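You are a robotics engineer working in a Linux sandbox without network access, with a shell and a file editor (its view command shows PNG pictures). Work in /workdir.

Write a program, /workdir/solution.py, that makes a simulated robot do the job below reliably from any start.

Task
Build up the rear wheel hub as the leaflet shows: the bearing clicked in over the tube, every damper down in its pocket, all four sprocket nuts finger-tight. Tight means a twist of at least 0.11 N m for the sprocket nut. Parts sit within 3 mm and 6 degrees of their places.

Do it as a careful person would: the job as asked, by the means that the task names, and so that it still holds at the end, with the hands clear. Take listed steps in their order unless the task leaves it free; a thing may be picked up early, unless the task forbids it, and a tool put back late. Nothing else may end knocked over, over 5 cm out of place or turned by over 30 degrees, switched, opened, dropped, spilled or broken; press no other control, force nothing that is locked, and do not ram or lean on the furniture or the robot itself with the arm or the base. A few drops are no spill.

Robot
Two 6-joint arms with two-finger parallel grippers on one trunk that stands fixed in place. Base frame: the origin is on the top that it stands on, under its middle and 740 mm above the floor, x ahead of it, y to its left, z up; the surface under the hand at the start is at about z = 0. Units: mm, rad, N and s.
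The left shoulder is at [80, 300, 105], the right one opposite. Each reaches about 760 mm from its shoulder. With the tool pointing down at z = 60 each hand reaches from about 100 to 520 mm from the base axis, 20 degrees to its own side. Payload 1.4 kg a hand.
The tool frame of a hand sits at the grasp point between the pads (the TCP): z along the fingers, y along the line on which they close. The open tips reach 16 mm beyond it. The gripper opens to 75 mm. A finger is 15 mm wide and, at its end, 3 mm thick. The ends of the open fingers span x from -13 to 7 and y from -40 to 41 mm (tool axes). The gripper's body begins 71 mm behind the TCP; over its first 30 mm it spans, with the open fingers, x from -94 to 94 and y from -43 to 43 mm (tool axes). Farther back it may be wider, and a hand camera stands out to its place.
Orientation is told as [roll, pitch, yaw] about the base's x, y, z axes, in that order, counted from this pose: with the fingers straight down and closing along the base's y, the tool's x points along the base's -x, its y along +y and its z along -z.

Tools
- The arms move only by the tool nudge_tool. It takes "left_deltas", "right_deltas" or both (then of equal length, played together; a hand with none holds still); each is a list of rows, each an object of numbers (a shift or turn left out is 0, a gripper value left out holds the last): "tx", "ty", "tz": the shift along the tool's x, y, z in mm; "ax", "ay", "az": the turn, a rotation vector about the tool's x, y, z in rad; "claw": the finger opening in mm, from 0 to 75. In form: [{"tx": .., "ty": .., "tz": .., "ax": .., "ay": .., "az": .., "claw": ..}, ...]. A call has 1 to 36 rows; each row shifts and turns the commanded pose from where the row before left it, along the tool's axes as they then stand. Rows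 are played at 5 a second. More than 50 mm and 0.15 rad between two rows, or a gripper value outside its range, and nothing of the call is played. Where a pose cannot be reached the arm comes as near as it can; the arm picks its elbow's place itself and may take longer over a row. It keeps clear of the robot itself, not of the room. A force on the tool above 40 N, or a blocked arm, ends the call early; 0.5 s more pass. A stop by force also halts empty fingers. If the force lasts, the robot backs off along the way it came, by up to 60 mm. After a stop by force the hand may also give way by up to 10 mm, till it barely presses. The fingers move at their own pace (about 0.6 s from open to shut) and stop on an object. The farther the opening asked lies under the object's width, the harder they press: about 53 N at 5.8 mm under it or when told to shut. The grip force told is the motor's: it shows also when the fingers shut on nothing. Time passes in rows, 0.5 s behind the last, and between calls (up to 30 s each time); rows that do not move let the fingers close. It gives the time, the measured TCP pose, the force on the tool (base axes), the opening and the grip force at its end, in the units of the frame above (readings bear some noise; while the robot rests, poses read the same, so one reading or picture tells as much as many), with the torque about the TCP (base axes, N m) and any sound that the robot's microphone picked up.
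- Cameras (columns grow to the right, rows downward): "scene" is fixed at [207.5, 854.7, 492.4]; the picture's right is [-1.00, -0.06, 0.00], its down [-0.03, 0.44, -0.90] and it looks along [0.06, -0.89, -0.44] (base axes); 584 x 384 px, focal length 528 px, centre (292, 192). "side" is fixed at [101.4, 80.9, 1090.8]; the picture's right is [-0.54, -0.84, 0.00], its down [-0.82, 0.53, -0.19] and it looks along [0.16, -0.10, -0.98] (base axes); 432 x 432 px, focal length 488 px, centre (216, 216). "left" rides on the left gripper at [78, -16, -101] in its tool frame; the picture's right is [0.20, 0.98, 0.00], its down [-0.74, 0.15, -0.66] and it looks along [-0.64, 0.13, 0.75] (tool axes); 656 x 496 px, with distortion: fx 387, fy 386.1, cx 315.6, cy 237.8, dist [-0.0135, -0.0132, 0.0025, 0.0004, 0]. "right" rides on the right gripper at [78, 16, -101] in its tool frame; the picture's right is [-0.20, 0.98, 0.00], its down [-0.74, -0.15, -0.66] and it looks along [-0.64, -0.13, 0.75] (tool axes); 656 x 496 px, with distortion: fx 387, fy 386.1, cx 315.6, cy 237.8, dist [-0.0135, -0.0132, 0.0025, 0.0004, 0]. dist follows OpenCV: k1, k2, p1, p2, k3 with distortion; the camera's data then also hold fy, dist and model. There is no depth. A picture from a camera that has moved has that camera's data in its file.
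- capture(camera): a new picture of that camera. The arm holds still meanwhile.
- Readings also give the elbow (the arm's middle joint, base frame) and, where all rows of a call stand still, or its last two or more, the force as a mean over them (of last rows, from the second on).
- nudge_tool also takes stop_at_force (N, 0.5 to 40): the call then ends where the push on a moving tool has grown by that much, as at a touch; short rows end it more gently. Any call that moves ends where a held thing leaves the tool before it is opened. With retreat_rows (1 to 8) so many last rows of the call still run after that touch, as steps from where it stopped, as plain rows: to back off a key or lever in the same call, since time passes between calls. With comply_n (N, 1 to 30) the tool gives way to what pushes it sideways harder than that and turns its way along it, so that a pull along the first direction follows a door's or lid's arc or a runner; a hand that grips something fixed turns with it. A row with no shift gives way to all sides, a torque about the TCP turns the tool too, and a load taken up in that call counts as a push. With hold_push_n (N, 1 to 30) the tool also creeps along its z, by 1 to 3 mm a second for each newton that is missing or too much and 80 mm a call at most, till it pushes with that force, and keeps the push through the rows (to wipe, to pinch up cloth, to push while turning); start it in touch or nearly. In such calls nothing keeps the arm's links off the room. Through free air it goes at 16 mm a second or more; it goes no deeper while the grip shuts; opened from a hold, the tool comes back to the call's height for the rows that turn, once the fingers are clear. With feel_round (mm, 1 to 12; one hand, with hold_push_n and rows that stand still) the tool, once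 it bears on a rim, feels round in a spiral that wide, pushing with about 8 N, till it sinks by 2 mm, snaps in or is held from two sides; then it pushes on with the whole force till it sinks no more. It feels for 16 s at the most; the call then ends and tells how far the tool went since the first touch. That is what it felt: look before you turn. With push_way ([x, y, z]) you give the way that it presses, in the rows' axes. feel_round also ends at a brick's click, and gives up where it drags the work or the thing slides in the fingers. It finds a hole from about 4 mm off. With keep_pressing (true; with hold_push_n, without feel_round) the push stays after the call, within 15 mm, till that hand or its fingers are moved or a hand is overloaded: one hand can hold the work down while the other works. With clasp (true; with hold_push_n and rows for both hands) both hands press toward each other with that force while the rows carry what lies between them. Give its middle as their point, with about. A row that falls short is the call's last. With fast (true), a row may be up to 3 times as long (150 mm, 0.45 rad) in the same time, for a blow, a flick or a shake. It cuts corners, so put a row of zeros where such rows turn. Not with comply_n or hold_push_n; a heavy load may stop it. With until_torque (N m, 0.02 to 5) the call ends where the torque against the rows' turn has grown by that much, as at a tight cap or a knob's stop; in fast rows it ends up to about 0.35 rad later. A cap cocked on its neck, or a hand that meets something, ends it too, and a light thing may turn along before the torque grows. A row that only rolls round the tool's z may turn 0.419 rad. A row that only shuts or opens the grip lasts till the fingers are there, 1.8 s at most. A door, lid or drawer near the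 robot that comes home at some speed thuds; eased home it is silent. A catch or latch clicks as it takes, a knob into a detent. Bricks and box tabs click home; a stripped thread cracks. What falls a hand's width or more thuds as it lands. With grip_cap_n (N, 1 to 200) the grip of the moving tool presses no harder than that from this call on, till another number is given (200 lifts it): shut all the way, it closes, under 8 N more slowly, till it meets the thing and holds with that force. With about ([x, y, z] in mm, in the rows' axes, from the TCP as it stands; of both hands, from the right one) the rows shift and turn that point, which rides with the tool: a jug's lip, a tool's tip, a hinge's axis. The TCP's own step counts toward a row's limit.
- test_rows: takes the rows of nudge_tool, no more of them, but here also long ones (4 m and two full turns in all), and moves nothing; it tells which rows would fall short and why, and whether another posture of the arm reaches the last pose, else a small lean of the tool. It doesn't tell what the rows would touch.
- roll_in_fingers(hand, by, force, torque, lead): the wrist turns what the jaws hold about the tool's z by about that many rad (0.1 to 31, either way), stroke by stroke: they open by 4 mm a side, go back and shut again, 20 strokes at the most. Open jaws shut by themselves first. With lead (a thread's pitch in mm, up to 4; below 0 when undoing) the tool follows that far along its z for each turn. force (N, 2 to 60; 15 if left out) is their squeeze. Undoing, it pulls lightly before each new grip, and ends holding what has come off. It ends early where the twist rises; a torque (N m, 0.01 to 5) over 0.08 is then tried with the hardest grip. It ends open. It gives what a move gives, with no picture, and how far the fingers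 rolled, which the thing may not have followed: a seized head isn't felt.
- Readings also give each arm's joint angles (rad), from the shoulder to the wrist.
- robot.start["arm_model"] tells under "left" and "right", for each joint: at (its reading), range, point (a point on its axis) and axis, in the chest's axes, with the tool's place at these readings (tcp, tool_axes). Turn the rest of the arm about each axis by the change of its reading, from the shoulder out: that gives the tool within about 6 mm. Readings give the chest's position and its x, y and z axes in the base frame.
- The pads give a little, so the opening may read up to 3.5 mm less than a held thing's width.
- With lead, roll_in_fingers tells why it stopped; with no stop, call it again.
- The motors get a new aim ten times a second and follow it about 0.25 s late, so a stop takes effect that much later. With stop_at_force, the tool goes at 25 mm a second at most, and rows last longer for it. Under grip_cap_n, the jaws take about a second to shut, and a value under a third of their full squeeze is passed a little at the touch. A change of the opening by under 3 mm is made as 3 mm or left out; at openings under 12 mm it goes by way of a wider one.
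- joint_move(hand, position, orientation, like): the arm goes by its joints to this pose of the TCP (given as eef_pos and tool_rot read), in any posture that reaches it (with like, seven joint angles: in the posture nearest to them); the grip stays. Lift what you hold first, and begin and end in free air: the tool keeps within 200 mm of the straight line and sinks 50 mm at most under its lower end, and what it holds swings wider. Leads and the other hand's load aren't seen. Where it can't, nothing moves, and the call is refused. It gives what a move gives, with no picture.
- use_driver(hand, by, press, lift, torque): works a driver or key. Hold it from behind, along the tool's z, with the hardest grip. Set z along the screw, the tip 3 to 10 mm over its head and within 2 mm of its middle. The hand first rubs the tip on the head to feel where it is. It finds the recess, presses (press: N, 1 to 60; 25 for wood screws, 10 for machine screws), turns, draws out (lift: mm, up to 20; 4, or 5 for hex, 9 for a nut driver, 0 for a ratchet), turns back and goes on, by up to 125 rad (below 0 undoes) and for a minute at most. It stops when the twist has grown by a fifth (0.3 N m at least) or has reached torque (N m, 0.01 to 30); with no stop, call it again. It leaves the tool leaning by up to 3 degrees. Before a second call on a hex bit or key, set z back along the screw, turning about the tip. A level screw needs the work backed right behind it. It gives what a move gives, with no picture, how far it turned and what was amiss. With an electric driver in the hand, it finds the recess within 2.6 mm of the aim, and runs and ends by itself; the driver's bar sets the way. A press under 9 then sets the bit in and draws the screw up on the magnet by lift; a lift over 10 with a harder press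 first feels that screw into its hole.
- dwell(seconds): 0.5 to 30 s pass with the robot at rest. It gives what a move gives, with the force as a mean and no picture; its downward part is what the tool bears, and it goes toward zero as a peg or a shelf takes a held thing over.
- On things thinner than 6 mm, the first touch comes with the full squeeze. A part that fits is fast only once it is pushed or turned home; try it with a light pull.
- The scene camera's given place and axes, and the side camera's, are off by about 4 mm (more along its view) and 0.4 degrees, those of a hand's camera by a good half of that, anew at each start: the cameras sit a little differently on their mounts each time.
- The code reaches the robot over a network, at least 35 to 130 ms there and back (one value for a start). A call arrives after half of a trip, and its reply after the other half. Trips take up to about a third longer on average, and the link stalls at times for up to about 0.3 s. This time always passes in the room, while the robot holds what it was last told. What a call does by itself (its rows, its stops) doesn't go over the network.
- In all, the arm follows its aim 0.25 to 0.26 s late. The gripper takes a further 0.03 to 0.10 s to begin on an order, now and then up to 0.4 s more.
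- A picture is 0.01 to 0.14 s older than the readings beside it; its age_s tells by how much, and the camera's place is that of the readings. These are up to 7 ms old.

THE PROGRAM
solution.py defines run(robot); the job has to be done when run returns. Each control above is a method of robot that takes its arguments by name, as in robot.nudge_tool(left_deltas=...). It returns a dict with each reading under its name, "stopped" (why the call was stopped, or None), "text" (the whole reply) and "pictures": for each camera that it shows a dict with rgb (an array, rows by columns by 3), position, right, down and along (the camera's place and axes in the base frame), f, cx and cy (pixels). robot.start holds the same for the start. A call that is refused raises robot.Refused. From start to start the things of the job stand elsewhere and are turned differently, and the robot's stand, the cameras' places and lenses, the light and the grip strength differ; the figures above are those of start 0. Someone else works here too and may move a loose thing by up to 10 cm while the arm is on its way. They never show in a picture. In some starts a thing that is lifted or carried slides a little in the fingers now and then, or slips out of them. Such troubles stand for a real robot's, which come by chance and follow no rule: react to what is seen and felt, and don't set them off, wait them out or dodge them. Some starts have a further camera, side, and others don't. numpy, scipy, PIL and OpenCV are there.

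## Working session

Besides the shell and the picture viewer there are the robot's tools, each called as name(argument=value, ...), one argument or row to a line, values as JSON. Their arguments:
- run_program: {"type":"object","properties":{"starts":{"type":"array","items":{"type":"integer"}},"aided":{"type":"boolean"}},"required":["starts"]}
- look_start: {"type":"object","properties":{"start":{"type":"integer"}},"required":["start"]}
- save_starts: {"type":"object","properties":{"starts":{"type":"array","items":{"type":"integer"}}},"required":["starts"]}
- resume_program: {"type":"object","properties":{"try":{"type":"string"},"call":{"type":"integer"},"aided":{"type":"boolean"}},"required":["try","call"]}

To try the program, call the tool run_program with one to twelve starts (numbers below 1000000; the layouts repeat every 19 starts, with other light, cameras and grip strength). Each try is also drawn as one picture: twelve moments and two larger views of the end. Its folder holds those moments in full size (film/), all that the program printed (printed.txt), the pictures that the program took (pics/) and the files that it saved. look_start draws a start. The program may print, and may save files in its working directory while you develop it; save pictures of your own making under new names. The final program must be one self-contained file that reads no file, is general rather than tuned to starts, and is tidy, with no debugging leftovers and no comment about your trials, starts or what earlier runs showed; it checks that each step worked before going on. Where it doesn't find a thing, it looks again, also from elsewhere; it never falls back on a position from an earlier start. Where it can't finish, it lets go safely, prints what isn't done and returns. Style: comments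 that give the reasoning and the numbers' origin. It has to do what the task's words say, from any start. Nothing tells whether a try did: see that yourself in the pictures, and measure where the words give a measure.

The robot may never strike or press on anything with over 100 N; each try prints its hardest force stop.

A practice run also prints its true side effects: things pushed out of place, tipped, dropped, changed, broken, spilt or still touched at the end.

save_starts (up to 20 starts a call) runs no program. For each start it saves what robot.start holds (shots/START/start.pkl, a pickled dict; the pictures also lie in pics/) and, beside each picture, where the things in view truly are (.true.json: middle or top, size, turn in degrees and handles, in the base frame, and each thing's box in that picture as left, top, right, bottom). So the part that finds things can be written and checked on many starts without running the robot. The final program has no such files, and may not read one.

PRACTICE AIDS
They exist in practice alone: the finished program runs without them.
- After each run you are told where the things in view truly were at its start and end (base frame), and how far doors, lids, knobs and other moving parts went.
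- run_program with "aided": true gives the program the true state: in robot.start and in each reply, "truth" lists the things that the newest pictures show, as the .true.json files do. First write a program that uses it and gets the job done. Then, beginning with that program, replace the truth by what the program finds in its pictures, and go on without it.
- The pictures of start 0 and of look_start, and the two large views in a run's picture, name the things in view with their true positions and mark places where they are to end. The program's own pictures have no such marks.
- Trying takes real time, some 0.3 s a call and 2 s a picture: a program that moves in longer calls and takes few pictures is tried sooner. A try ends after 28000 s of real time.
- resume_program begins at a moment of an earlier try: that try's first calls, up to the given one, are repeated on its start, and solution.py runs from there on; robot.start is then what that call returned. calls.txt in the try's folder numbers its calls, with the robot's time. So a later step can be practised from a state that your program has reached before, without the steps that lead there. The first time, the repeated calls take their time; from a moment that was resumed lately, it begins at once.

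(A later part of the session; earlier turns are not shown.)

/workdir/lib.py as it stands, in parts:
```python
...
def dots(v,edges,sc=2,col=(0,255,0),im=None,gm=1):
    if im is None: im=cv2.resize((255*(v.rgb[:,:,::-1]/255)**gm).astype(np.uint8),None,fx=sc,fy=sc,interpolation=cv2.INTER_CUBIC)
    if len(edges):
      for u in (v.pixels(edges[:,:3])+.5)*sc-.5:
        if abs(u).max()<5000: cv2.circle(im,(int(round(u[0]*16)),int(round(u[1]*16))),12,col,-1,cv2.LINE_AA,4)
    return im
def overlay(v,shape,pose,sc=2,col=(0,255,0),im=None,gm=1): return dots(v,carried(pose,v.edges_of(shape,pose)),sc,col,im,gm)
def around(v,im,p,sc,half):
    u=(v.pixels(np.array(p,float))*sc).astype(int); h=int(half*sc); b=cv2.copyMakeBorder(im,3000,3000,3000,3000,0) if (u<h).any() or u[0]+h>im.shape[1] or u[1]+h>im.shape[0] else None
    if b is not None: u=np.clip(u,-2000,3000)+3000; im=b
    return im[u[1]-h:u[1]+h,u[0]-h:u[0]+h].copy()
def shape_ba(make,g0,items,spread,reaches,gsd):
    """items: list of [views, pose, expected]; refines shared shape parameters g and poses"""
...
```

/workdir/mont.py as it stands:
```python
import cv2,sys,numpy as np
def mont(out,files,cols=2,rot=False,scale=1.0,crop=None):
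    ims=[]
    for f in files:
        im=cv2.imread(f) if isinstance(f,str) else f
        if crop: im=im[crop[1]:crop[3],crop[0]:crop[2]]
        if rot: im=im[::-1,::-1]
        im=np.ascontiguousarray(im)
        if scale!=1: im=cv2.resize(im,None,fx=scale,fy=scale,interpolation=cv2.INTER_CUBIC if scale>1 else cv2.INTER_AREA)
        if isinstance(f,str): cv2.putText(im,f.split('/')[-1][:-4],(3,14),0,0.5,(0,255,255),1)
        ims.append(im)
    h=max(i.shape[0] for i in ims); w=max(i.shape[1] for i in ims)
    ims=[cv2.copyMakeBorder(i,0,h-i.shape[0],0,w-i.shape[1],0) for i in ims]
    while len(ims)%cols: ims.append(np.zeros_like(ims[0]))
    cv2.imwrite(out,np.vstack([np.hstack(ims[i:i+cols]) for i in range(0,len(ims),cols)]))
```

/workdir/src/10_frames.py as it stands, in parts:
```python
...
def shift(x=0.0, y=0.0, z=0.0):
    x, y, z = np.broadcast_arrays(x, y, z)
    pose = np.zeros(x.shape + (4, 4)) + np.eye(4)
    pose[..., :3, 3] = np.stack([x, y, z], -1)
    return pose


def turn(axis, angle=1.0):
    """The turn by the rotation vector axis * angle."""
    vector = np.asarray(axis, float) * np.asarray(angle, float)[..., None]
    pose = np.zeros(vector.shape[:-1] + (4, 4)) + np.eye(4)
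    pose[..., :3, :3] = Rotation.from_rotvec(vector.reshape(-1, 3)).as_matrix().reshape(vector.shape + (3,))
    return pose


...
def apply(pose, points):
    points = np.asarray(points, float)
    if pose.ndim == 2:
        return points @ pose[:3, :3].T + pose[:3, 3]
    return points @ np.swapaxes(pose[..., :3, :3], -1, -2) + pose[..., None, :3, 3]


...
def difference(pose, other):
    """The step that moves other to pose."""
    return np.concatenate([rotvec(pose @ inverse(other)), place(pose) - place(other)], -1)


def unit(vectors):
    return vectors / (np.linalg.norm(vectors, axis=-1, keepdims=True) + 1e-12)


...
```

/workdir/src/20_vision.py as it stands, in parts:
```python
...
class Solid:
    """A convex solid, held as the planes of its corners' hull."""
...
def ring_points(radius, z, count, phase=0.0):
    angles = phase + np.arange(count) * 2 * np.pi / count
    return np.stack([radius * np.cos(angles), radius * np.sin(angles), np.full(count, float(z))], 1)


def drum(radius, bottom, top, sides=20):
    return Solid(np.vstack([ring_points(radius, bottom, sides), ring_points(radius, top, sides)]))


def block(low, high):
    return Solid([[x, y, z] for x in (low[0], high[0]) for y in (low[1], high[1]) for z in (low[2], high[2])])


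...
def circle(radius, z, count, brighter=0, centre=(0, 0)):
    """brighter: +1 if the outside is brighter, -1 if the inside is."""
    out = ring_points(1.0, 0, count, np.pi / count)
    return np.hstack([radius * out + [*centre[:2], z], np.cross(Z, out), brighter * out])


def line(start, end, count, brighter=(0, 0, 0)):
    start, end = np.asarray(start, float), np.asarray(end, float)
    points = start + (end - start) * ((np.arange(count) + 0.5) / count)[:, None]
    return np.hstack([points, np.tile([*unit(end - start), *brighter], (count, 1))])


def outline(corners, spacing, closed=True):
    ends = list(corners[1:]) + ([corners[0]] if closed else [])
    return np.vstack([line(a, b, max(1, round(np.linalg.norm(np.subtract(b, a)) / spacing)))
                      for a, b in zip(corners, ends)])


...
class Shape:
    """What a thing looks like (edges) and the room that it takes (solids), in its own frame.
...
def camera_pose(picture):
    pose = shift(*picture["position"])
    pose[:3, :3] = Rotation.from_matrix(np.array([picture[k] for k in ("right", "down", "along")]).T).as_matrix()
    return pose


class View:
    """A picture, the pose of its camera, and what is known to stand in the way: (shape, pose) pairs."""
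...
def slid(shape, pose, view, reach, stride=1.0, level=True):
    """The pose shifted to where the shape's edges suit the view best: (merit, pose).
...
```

View /workdir/v/a.png

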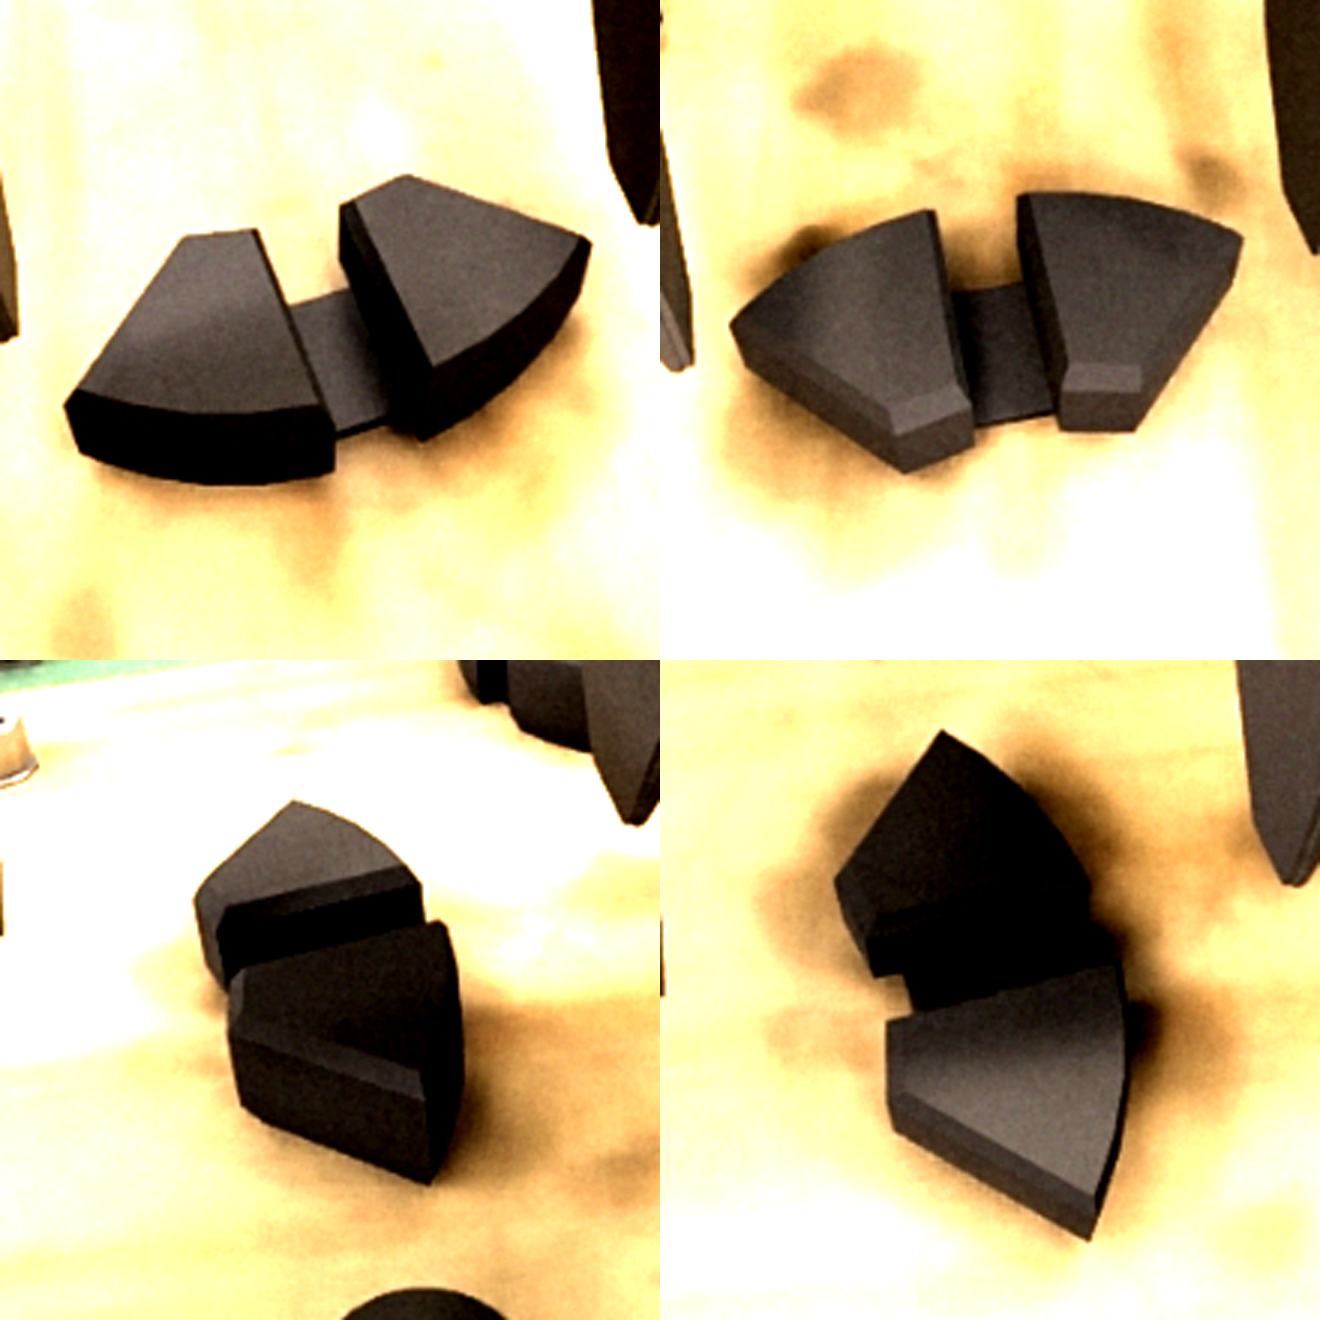

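```bash
cd /workdir; cat > sh1.py <<'E'
from lib import *
D=pickle.load(open('runs/005_start0/data.pkl','rb'))['shots']
def level(c,z,bulge):
    a,b,e,d=[np.array([*p,z]) for p in c]
    n=unit(np.cross(d-e,Z))
    arc=[e+(d-e)*t+n*bulge*4*t*(1-t) for t in (.25,.5,.75)]
    return np.array([a,b,e]+arc+[d])
g0=np.array([25,4, 21.5,15, 42.5,37, 56,6, 2.6,   27.5,5.5,24,14.5,42.5,35,55.5,7.5,2.4, 17, 0,0,0,0, 31,50,1.5])
def make(g,v=None):
    sh=level(g[:8].reshape(4,2),g[18],g[8]); top=level(g[9:17].reshape(4,2),20,g[17])
    c=g[:8].reshape(4,2)+np.array([[g[19],g[20]],[g[19],-g[21]],[-g[22],-g[21]],[-g[22],g[20]]])
    bot=level(c,0,g[8])
    E=[];I=[];S=[]
    for s in (1,-1):
        m=np.array([1,s,1])
        for L in (bot,sh,top):
            P=L*m
            es=[line(P[i],P[(i+1)%7],n) for i,n in enumerate((5,12,3,3,3,3,12))]
            E+=es
            if L is top: I+=es
            if L is sh: I+=[es[0],es[1],es[6]]
        for i in (0,1,2,6):
            E+=[line(bot[i]*m,sh[i]*m,6),line(sh[i]*m,top[i]*m,2)]
        S.append(Solid(np.vstack([bot,sh,top])*m))
    for x in g[23:25]:
        for z in (0,g[25]): E.append(line([x,-4,z],[x,4,z],5))
    S.append(block([g[23],-8,0],[g[24],8,g[25]]))
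    # outline edges that are also inner ones are kept once
    return Shape(E,S,dark=True,inner=I)
if __name__=='__main__':
  items=[]
  T0=shift(339,-272,12)@turn(Z,-81*DEG)@shift(-39,0,0)
  for i in range(13,19):
    v=View(D[i]['pic'],camera_pose(D[i]['pic'])); best=None
    for dy in (-.1,0,.1):
        T=shift(339,-272,12)@turn(Z,-81*DEG+dy)@shift(-39,0,0)
        m,T=slid(make(g0),T,v,60,2)
        f=Fit(make(g0),T,[v],[.05,.05,.1,8,8,8],(10,8,6,4,3,3,2,2))
        if best is None or f.share>best.share: best=f
    print(i,best.share,difference(best.pose,T0))
    items.append([[v],best.pose,best.pose])
  sd=np.full(len(g0),2.); sd[5]=.02; sd[0]=.02
  g=shape_ba(make,g0,items,[.05,.05,.1,8,8,8],(5,4,3,3,2,2,2,2),sd)
  pickle.dump(g,open('runs/damper_g.pkl','wb'))
  ims=[]
  for vs,T,_ in items:
    v=vs[0]; ims.append(around(v,overlay(v,make(g),T,3,gm=.5),apply(T,[39,0,10]),3,90)[::-1,::-1])
  mont('v/a.png',ims,3)
E
python3 sh1.py
```

```text
13 0.4811592082081889 [-0.06 -0.06  0.01  0.01 -7.78 -4.78]
14 0.44243568281698725 [-0.04 -0.03 -0.   -0.01 -5.33 -3.13]
15 0.46359071616628655 [-0.03  0.    0.02 -0.99 -4.9   0.68]
16 0.46927702161175383 [ -0.11   0.01  -0.06   0.81  -6.64 -10.14]
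17 0.4667234419125289 [-0.01 -0.02 -0.02  3.87 -4.47 -4.33]
18 0.45970936817167546 [-0.05 -0.03  0.01 -2.25 -4.55 -3.93]
share 0.72 0.51 [25.    5.82 22.24 16.02 43.51 37.   57.01  6.05 -0.6  26.85  7.32 25.   16.57 43.19 34.69 55.51  7.56 -2.19 16.78  0.85 -0.5   0.94 -0.04 31.91 50.92  2.95]
```

View /workdir/v/a.png

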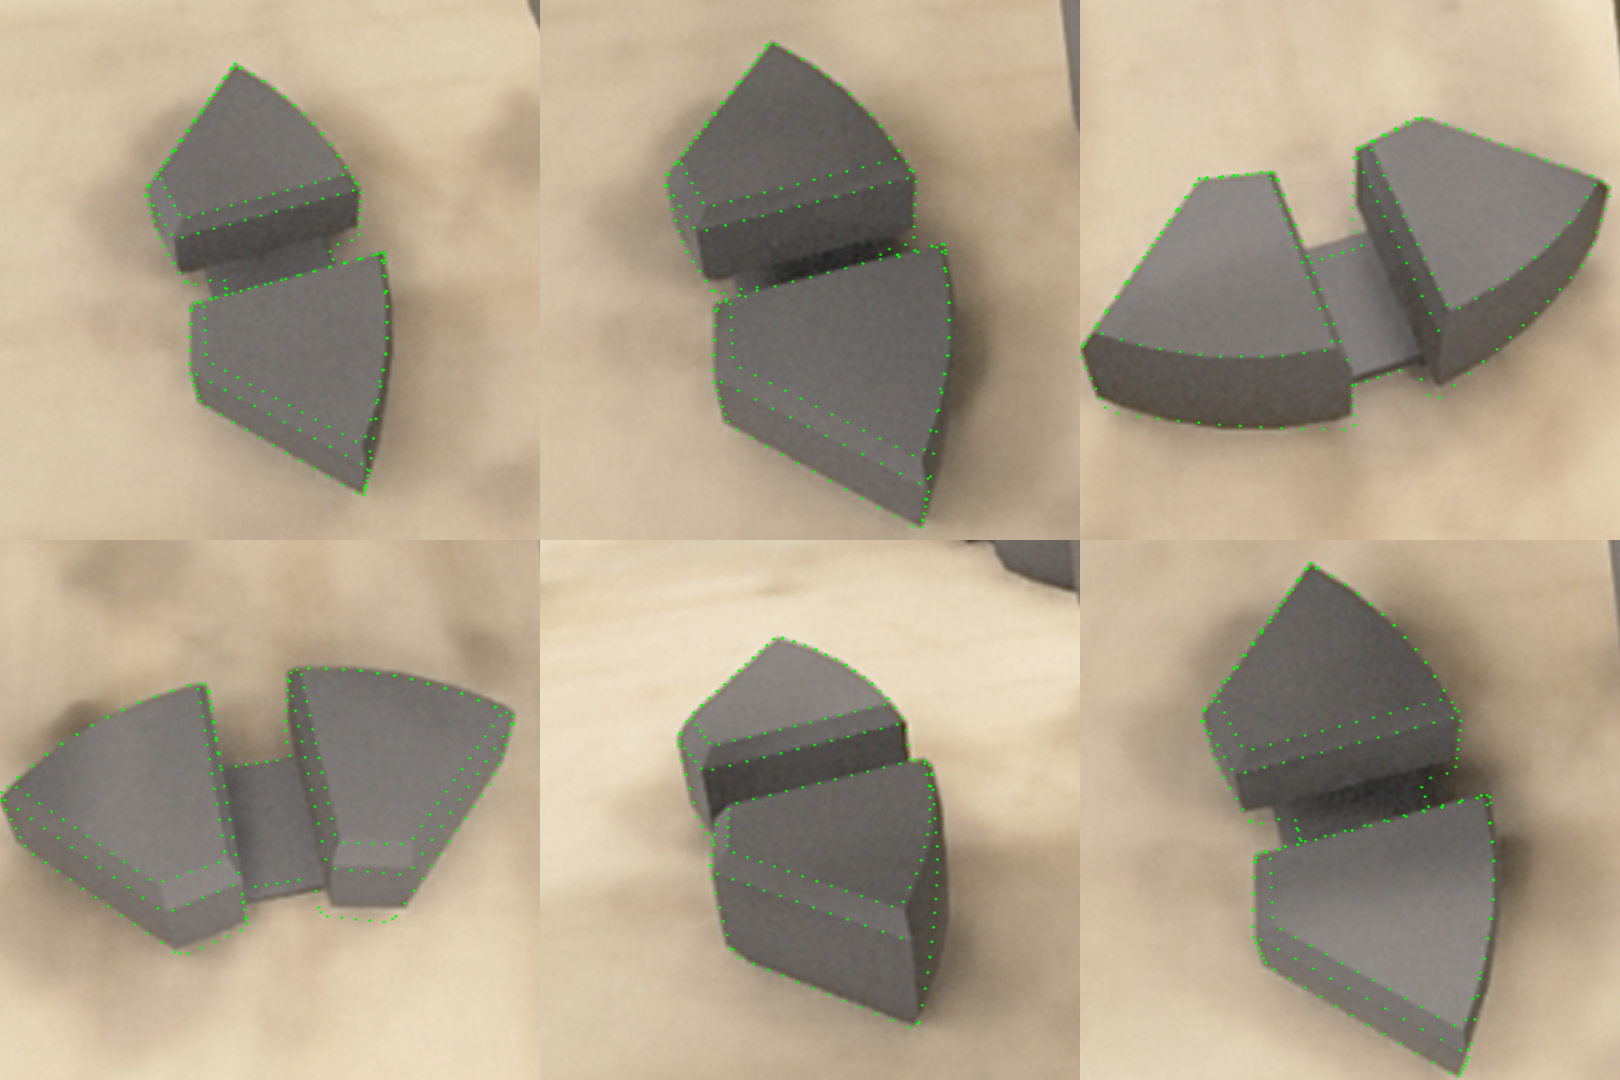

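```bash
cd /workdir; cat > sh1.py <<'E'
from lib import *
D=pickle.load(open('runs/005_start0/data.pkl','rb'))['shots']
def level(c,z,bulge):
    a,b,e,d=[np.array([*p,z]) for p in c]
    n=-unit(np.cross(d-e,Z))
    arc=[e+(d-e)*t+n*bulge*4*t*(1-t) for t in (.25,.5,.75)]
    return np.array([a,b,e]+arc+[d])
g0=np.array([25,5.8, 22.2,16, 43.,37, 56.3,6, 2.4,   26.8,7.3,25,16.5,43.2,34.7,55.5,7.5,2.2, 17, 26.8,7.3,25,16.5,43.2,34.7,55.5,7.5,2.2, 4, 30,51.5,2.5])
def make(g,v=None):
    sh=level(g[:8].reshape(4,2),g[18],g[8]); top=level(g[9:17].reshape(4,2),20,g[17])
    lo=level(g[:8].reshape(4,2),g[28],g[8]); bot=level(g[19:27].reshape(4,2),0,g[27])
    E=[];I=[];S=[]
    for s in (1,-1):
        m=np.array([1,s,1])
        for L in (bot,lo,sh,top):
            P=L*m
            es=[line(P[i],P[(i+1)%7],n) for i,n in enumerate((5,12,3,3,3,3,12))]
            E+=es
            if L is top: I+=es
            if L is sh: I+=[es[0],es[1],es[6]]
        for i in (0,1,2,6):
            E+=[line(bot[i]*m,lo[i]*m,3),line(lo[i]*m,sh[i]*m,6),line(sh[i]*m,top[i]*m,2)]
        S.append(Solid(np.vstack([bot,lo,sh,top])*m))
    for x in g[29:31]:
        for z in (0,g[31]): E.append(line([x,-4,z],[x,4,z],5))
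    S.append(block([g[29],-8,0],[g[30],8,g[31]]))
    return Shape(E,S,dark=True,inner=I)
if __name__=='__main__':
  items=[]
  T0=shift(339,-272,12)@turn(Z,-81*DEG)@shift(-39,0,0)
  for i in range(13,19):
    v=View(D[i]['pic'],camera_pose(D[i]['pic'])); best=None
    for dy in (-.1,0,.1):
        T=shift(339,-272,12)@turn(Z,-81*DEG+dy)@shift(-39,0,0)
        m,T=slid(make(g0),T,v,60,2)
        f=Fit(make(g0),T,[v],[.05,.05,.1,8,8,8],(10,8,6,4,3,3,2,2))
        if best is None or f.share>best.share: best=f
    print(i,best.share,difference(best.pose,T0))
    items.append([[v],best.pose,best.pose])
  sd=np.full(len(g0),2.); sd[5]=.02; sd[0]=.02
  g=shape_ba(make,g0,items,[.05,.05,.1,8,8,8],(5,4,3,3,2,2,2,2),sd)
  pickle.dump(g,open('runs/damper_g.pkl','wb'))
  ims=[]
  for vs,T,_ in items:
    v=vs[0]; ims.append(around(v,overlay(v,make(g),T,3,gm=.5),apply(T,[39,0,10]),3,90)[::-1,::-1]); print(difference(T,T0))
  mont('v/a.png',ims,3)
E
python3 sh1.py
```

```text
13 0.7717699474643241 [-0.04  0.02  0.   -1.48 -6.82 -3.01]
14 0.77452169818805 [-0.05  0.02  0.   -1.44 -4.45 -3.4 ]
15 0.8566719875424688 [-0.04 -0.01  0.    0.51 -2.66 -2.13]
16 0.7754459665494898 [-0.03  0.02 -0.   -2.47 -4.73 -6.  ]
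17 0.8162158621471168 [-0.04  0.01 -0.01  0.39 -4.15 -4.18]
18 0.6974158629233861 [-0.06  0.02  0.01 -3.2  -3.86 -3.55]
share 0.87 0.83 [25.    6.   22.66 16.23 43.42 37.   57.19  5.96  2.71 27.06  7.49 25.15 16.7  43.43 34.95 55.61  7.57  2.28 16.85 26.31  7.93 24.62 16.44 43.25 35.09 55.31  7.64  2.4   3.95 29.35 51.31  2.44]
[-0.04  0.02  0.   -1.07 -6.35 -3.61]
[-0.05  0.02  0.   -0.61 -4.17 -4.55]
[-0.04  0.    0.    0.28 -2.25 -2.39]
[-0.03  0.02 -0.   -2.58 -4.59 -6.19]
[-0.04  0.01 -0.01  1.56 -3.8  -5.1 ]
[-0.05  0.03  0.01 -3.18 -3.33 -3.37]
```

View /workdir/v/a.png

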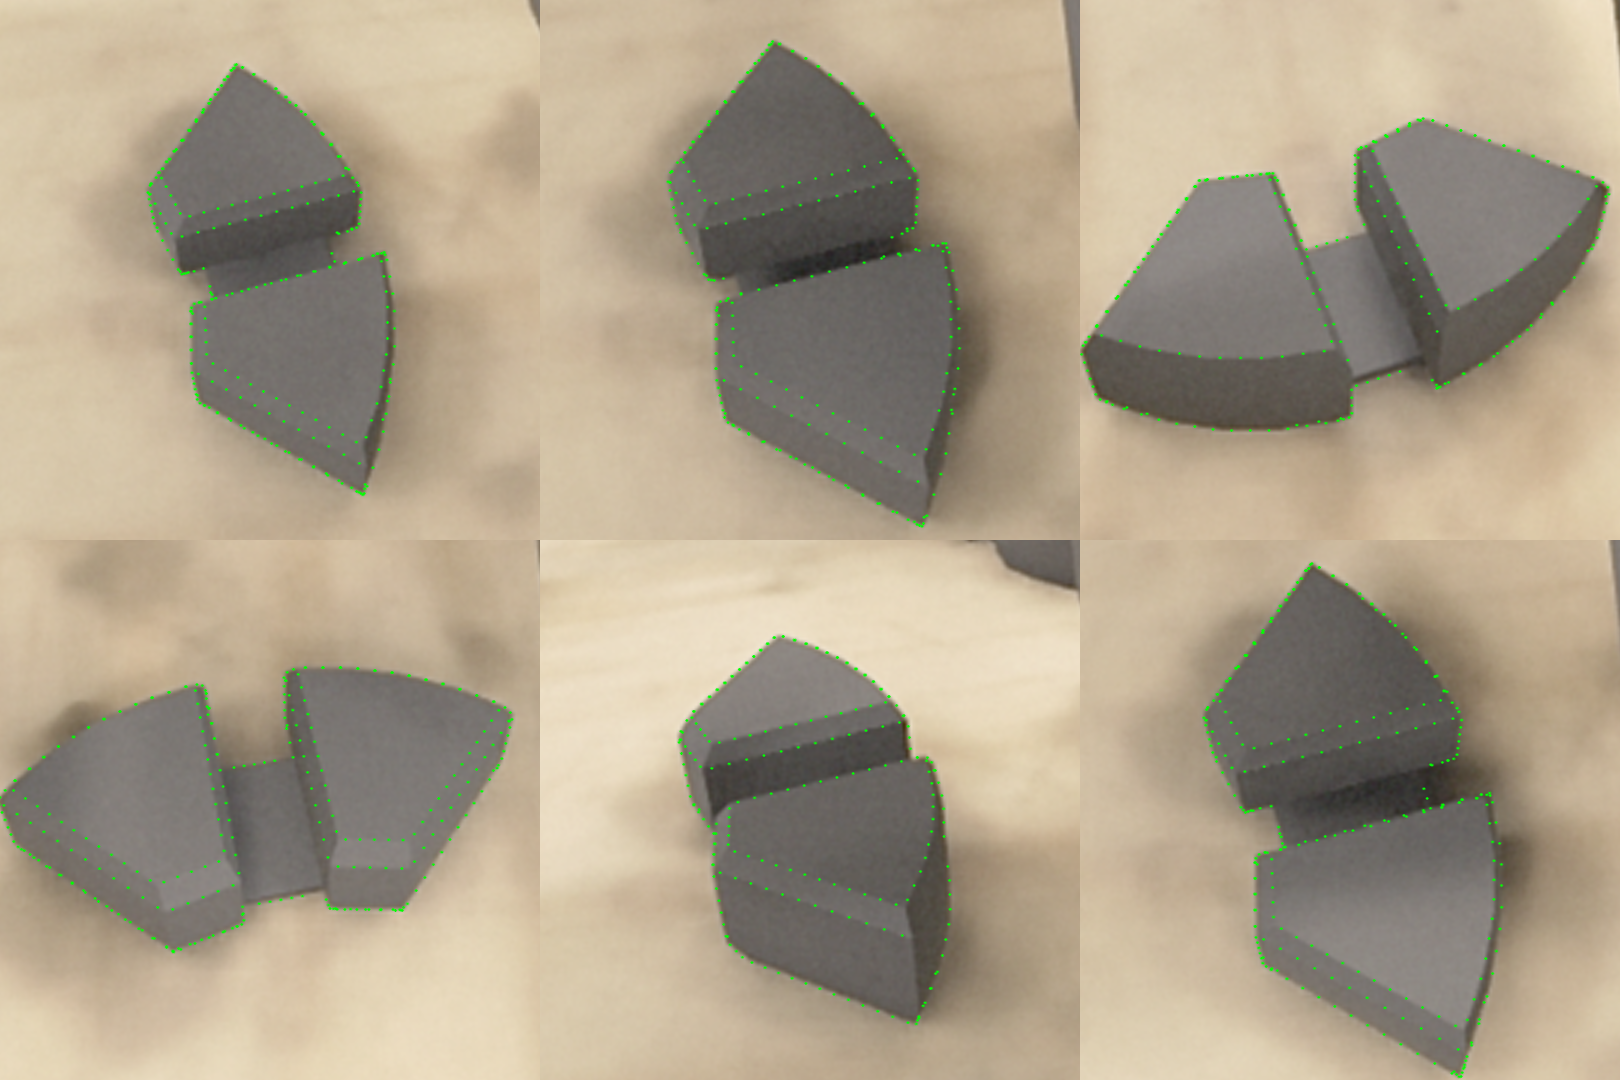

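```bash
cd /workdir
cat > t1.py <<'E'
from lib import *
D=pickle.load(open('runs/005_start0/data.pkl','rb'))['shots']
ims=[]
for r,p,h in ((range(19,25),(263,-274,24),60),(range(25,30),(439,-205,19),40),(range(30,36),(149,13,6),60)):
  for i in r:
    v=View(D[i]['pic'],camera_pose(D[i]['pic'])); sc=130/h*1.0
    im=dots(v,[],sc,gm=.8); ims.append(around(v,im,np.array(p)+[0,-4,-4],sc,h)[::-1,::-1])
  while len(ims)%6: ims.append(ims[-1]*0)
mont('v/a.png',ims,6)
E
python3 t1.py
```

```text
(no output)
```

View /workdir/v/a.png

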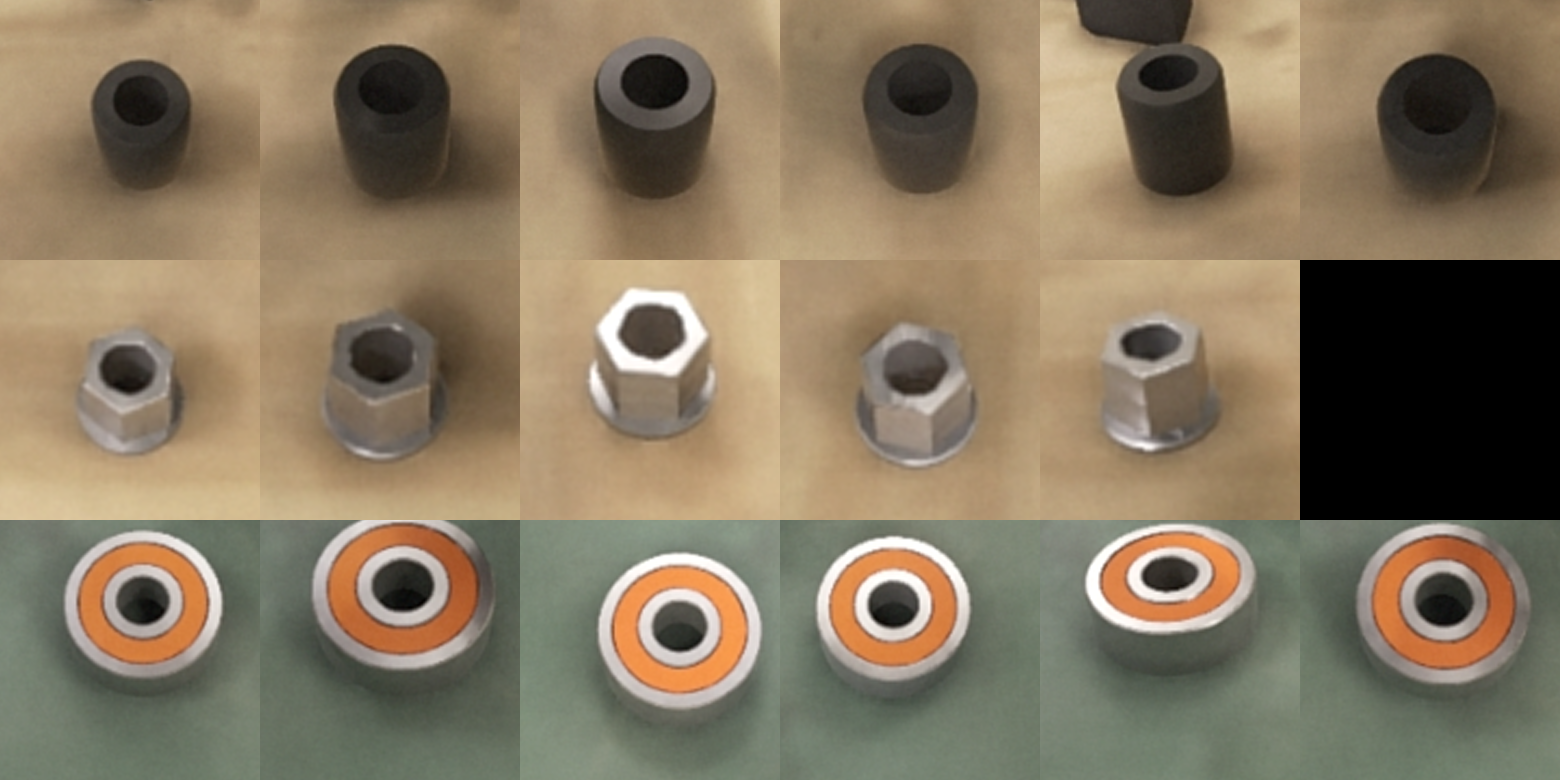

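```bash
cd /workdir; cat > sh2.py <<'E'
from lib import *
import sys
D=pickle.load(open('runs/005_start0/data.pkl','rb'))['shots']
def collar(g,v=None):
    r,rt,c,h=g
    S=Solid(np.vstack([ring_points(rt,0,32),ring_points(r,c,32),ring_points(r,24-c,32),ring_points(rt,24,32)]))
    return Shape([circle(rt,0,32),circle(r,c,32),circle(r,24-c,32),circle(rt,24,32)],[S],flank=(r,c,24-c),dark=True,inner=[circle(h,24,24,1)])
def nut(g,v=None):
    rc,rh,rf,tf,H=g
    c=ring_points(rc,H,6); f=ring_points(rc,tf,6)
    return Shape([outline(list(c),1.9),circle(rh,H,20,1),circle(rf,tf,24),circle(rf,0,24)]+[line(a,b,4) for a,b in zip(c,f)],[Solid(np.vstack([c,f])),drum(rf,0,tf)])
def bearing(g,v=None):
    return Shape([circle(g[0],12,40),circle(g[1],12,36),circle(g[2],12,24),circle(g[3],12,20,1),circle(18.5,0,40)],[drum(g[0],0,12,32)])
ims=[]
for make,g0,sd,r,T0,h in ((collar,[10.9,10,1.5,6],[.1,1,1,1],range(19,25),shift(263,-274,12),55),(nut,[7.3,4,8.5,1.3,13],[1,1,.1,1,1],range(25,30),shift(439,-205,12)@turn(Z,172*DEG),35),(bearing,[18.2,15.3,9.3,6],[.02,1,1,1],range(30,36),shift(149,13,0),55)):
  items=[]
  for i in r:
    v=View(D[i]['pic'],camera_pose(D[i]['pic'])); best=None
    for dy in (np.arange(0,60,10)*DEG if make is nut else [0]):
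        m,T=slid(make(g0),T0@turn(Z,dy)@shift(0,0,-4),v,60,1.5)
        f=Fit(make(g0),T,[v],[.05,.05,.1,8,8,8],(5,4,3,3,2,2))
        if best is None or f.share>best.share: best=f
    print(i,round(best.share,2),difference(best.pose,T0))
    items.append([[v],best.pose,best.pose])
  g=shape_ba(make,np.array(g0,float),items,[.05,.05,.1,8,8,8],(3,3,2,2,2,2),sd)
  for vs,T,_ in items:
    v=vs[0]; ims.append(around(v,overlay(v,make(g),T,130/h,gm=.7),apply(T,[0,0,10]),130/h,h)[::-1,::-1])
  while len(ims)%6: ims.append(ims[-1]*0)
mont('v/a.png',ims,6)
E
python3 sh2.py
```

```text
19 0.81 [-0.03  0.02  0.   -0.57 -7.47 -2.33]
20 0.72 [-0.03  0.02  0.   -0.25 -5.27 -2.28]
21 0.8 [-0.04  0.01  0.    0.79 -5.22  0.41]
22 0.8 [-0.03  0.01  0.   -2.6  -6.47 -4.41]
23 0.88 [-0.03  0.02  0.01  1.   -6.38 -3.13]
24 0.67 [-0.01  0.01  0.   -1.18 -5.33 -2.75]
share 0.81 0.71 [10.82 10.36  0.83  6.15]
25 0.77 [-0.04 -0.02  0.07 -0.21 -4.52 -2.73]
26 0.68 [-0.02  0.01  0.03  0.38 -3.45 -2.68]
27 0.8 [-0.01 -0.01  0.04  0.77 -0.23 -2.47]
28 0.73 [-0.08  0.    0.04 -0.71 -7.72 -9.  ]
29 0.79 [-0.03 -0.01  0.02  2.83 -2.42 -4.15]
share 0.77 0.73 [ 7.37  4.15  8.49  1.14 12.76]
30 0.85 [ 0.01 -0.03  0.    5.58 -1.03  5.79]
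31 0.84 [ 0.01 -0.03 -0.    5.62  0.31  4.96]
32 0.84 [0.02 0.01 0.   4.96 1.62 6.22]
33 0.9 [-0.02 -0.03 -0.    6.7  -2.93  3.25]
34 0.85 [ 0.01 -0.02 -0.    4.62  1.95  4.54]
35 0.86 [ 0.01 -0.02 -0.    5.15 -0.06  4.64]
share 0.89 0.86 [18.21 15.34  9.06  6.05]
```

View /workdir/v/a.png

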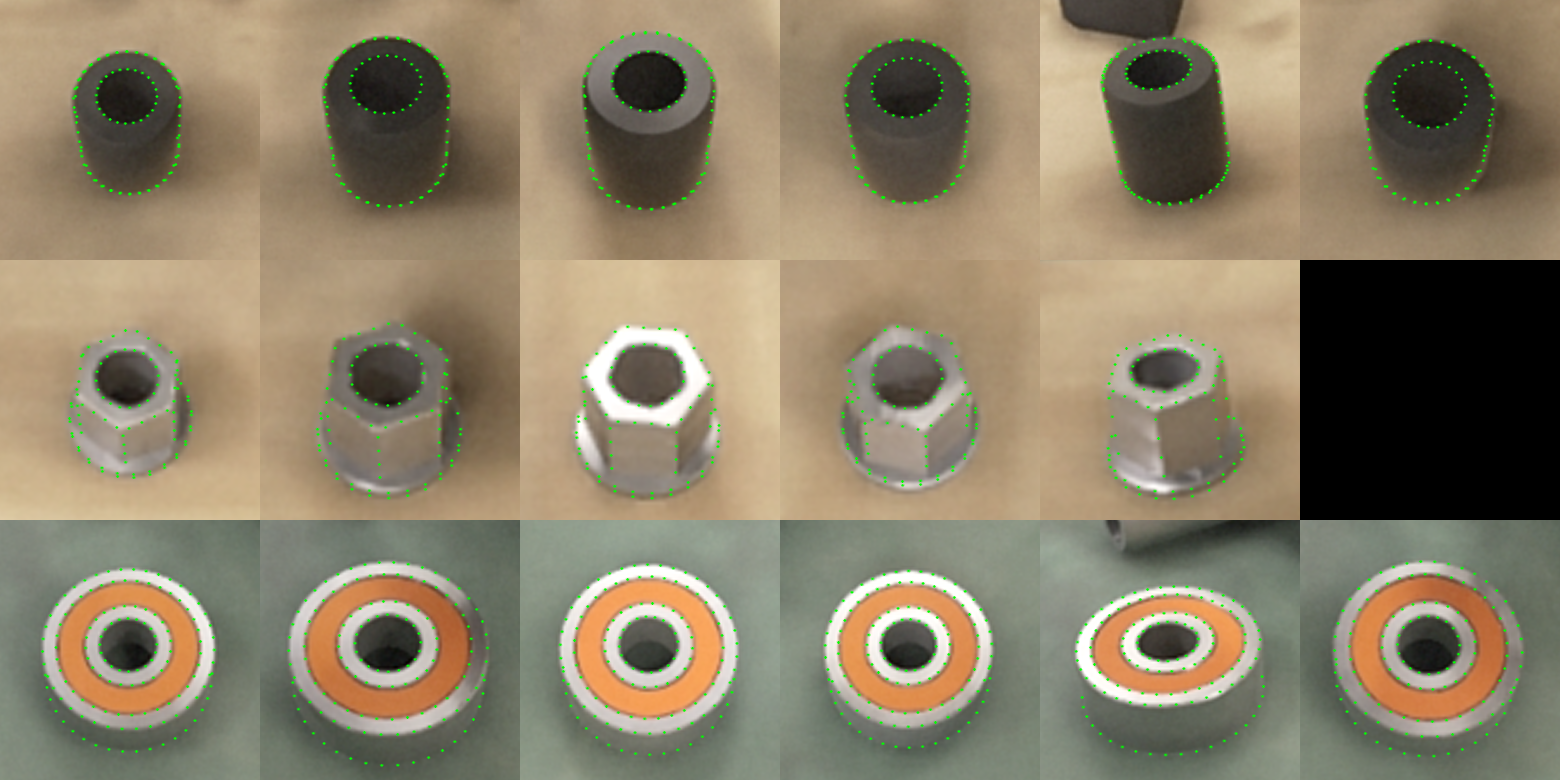

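```bash
cd /workdir
cat > t1.py <<'E'
from lib import *
import base1
for f in ('runs/005_start0/data.pkl','runs/004_start0/data.pkl','runs/004_start1/data.pkl'):
  d=pickle.load(open(f,'rb')); print(f,type(d), d.keys() if isinstance(d,dict) else len(d))
E
python3 t1.py; head -c 3000 runs/005_start0/printed.txt; sed -n 1,12p runs/005_start0/calls.txt | cut -c1-300; python3 -c "
import pickle
d=pickle.load(open('/workdir/shots/0/start.pkl','rb'));print(d['text'][:2500]);print(d.keys())"
```

```text
runs/005_start0/data.pkl <class 'dict'> dict_keys(['shots'])
runs/004_start0/data.pkl <class 'dict'> dict_keys(['shots', 'L', 'R'])
runs/004_start1/data.pkl <class 'dict'> dict_keys(['shots', 'L', 'R'])
!! None ["right hand out of reach, approached as far as the arm can: row 12 (row 12: the arm would meet the robot's body; short by 2.0 mm and 0.105 rad)"]
skip [ 440.43751257 -204.63967363   62.        ]
skip [np.float64(439.0), np.float64(-205.0), 130]
1 1.4 s nudge_tool
2 2.6 s nudge_tool
3 2.7 s capture
4 4.1 s nudge_tool
5 4.2 s capture
6 5.6 s nudge_tool
7 5.7 s capture
8 7.1 s nudge_tool
9 7.2 s capture
10 8.6 s nudge_tool
11 8.7 s capture
12 10.3 s nudge_tool
time_s: 0.0
left_eef_pos: [397.3, 298.0, 132.0]
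left_tool_rot: [-0.002, 0.002, 0.003]
left_contact_force: [-0.8, 0.1, 0.1]
left_ft_torque: [0.01, -0.04, -0.03]
left_gripper_width: 75.0
left_gripper_force: 0.0
left_joint angles: [0.005, 0.433, 0.0, 1.267, 1.442, 1.569, 0.007]
left_elbow: [191.0, 298.9, 345.0]
right_eef_pos: [398.2, -298.2, 130.8]
right_tool_rot: [0.001, 0.0, -0.002]
right_contact_force: [-0.7, 0.7, 0.0]
right_ft_torque: [0.03, 0.02, 0.0]
right_gripper_width: 75.0
right_gripper_force: 0.2
right_joint angles: [0.003, 0.435, 0.0, 1.271, 1.436, 1.569, 0.005]
right_elbow: [191.0, -299.8, 344.0]
chest position: [0.1, 0.1, 105.0]
chest axes: [[1.0, 0.0, 0.0], [0.0, 1.0, 0.0], [0.0, 0.0, 1.0]]
dict_keys(['stopped', 'text', 'time_s', 'left_eef_pos', 'left_tool_rot', 'left_contact_force', 'left_ft_torque', 'left_gripper_width', 'left_gripper_force', 'left_joint angles', 'left_elbow', 'right_eef_pos', 'right_tool_rot', 'right_contact_force', 'right_ft_torque', 'right_gripper_width', 'right_gripper_force', 'right_joint angles', 'right_elbow', 'chest position', 'chest axes', 'pictures', 'arm_model'])
```

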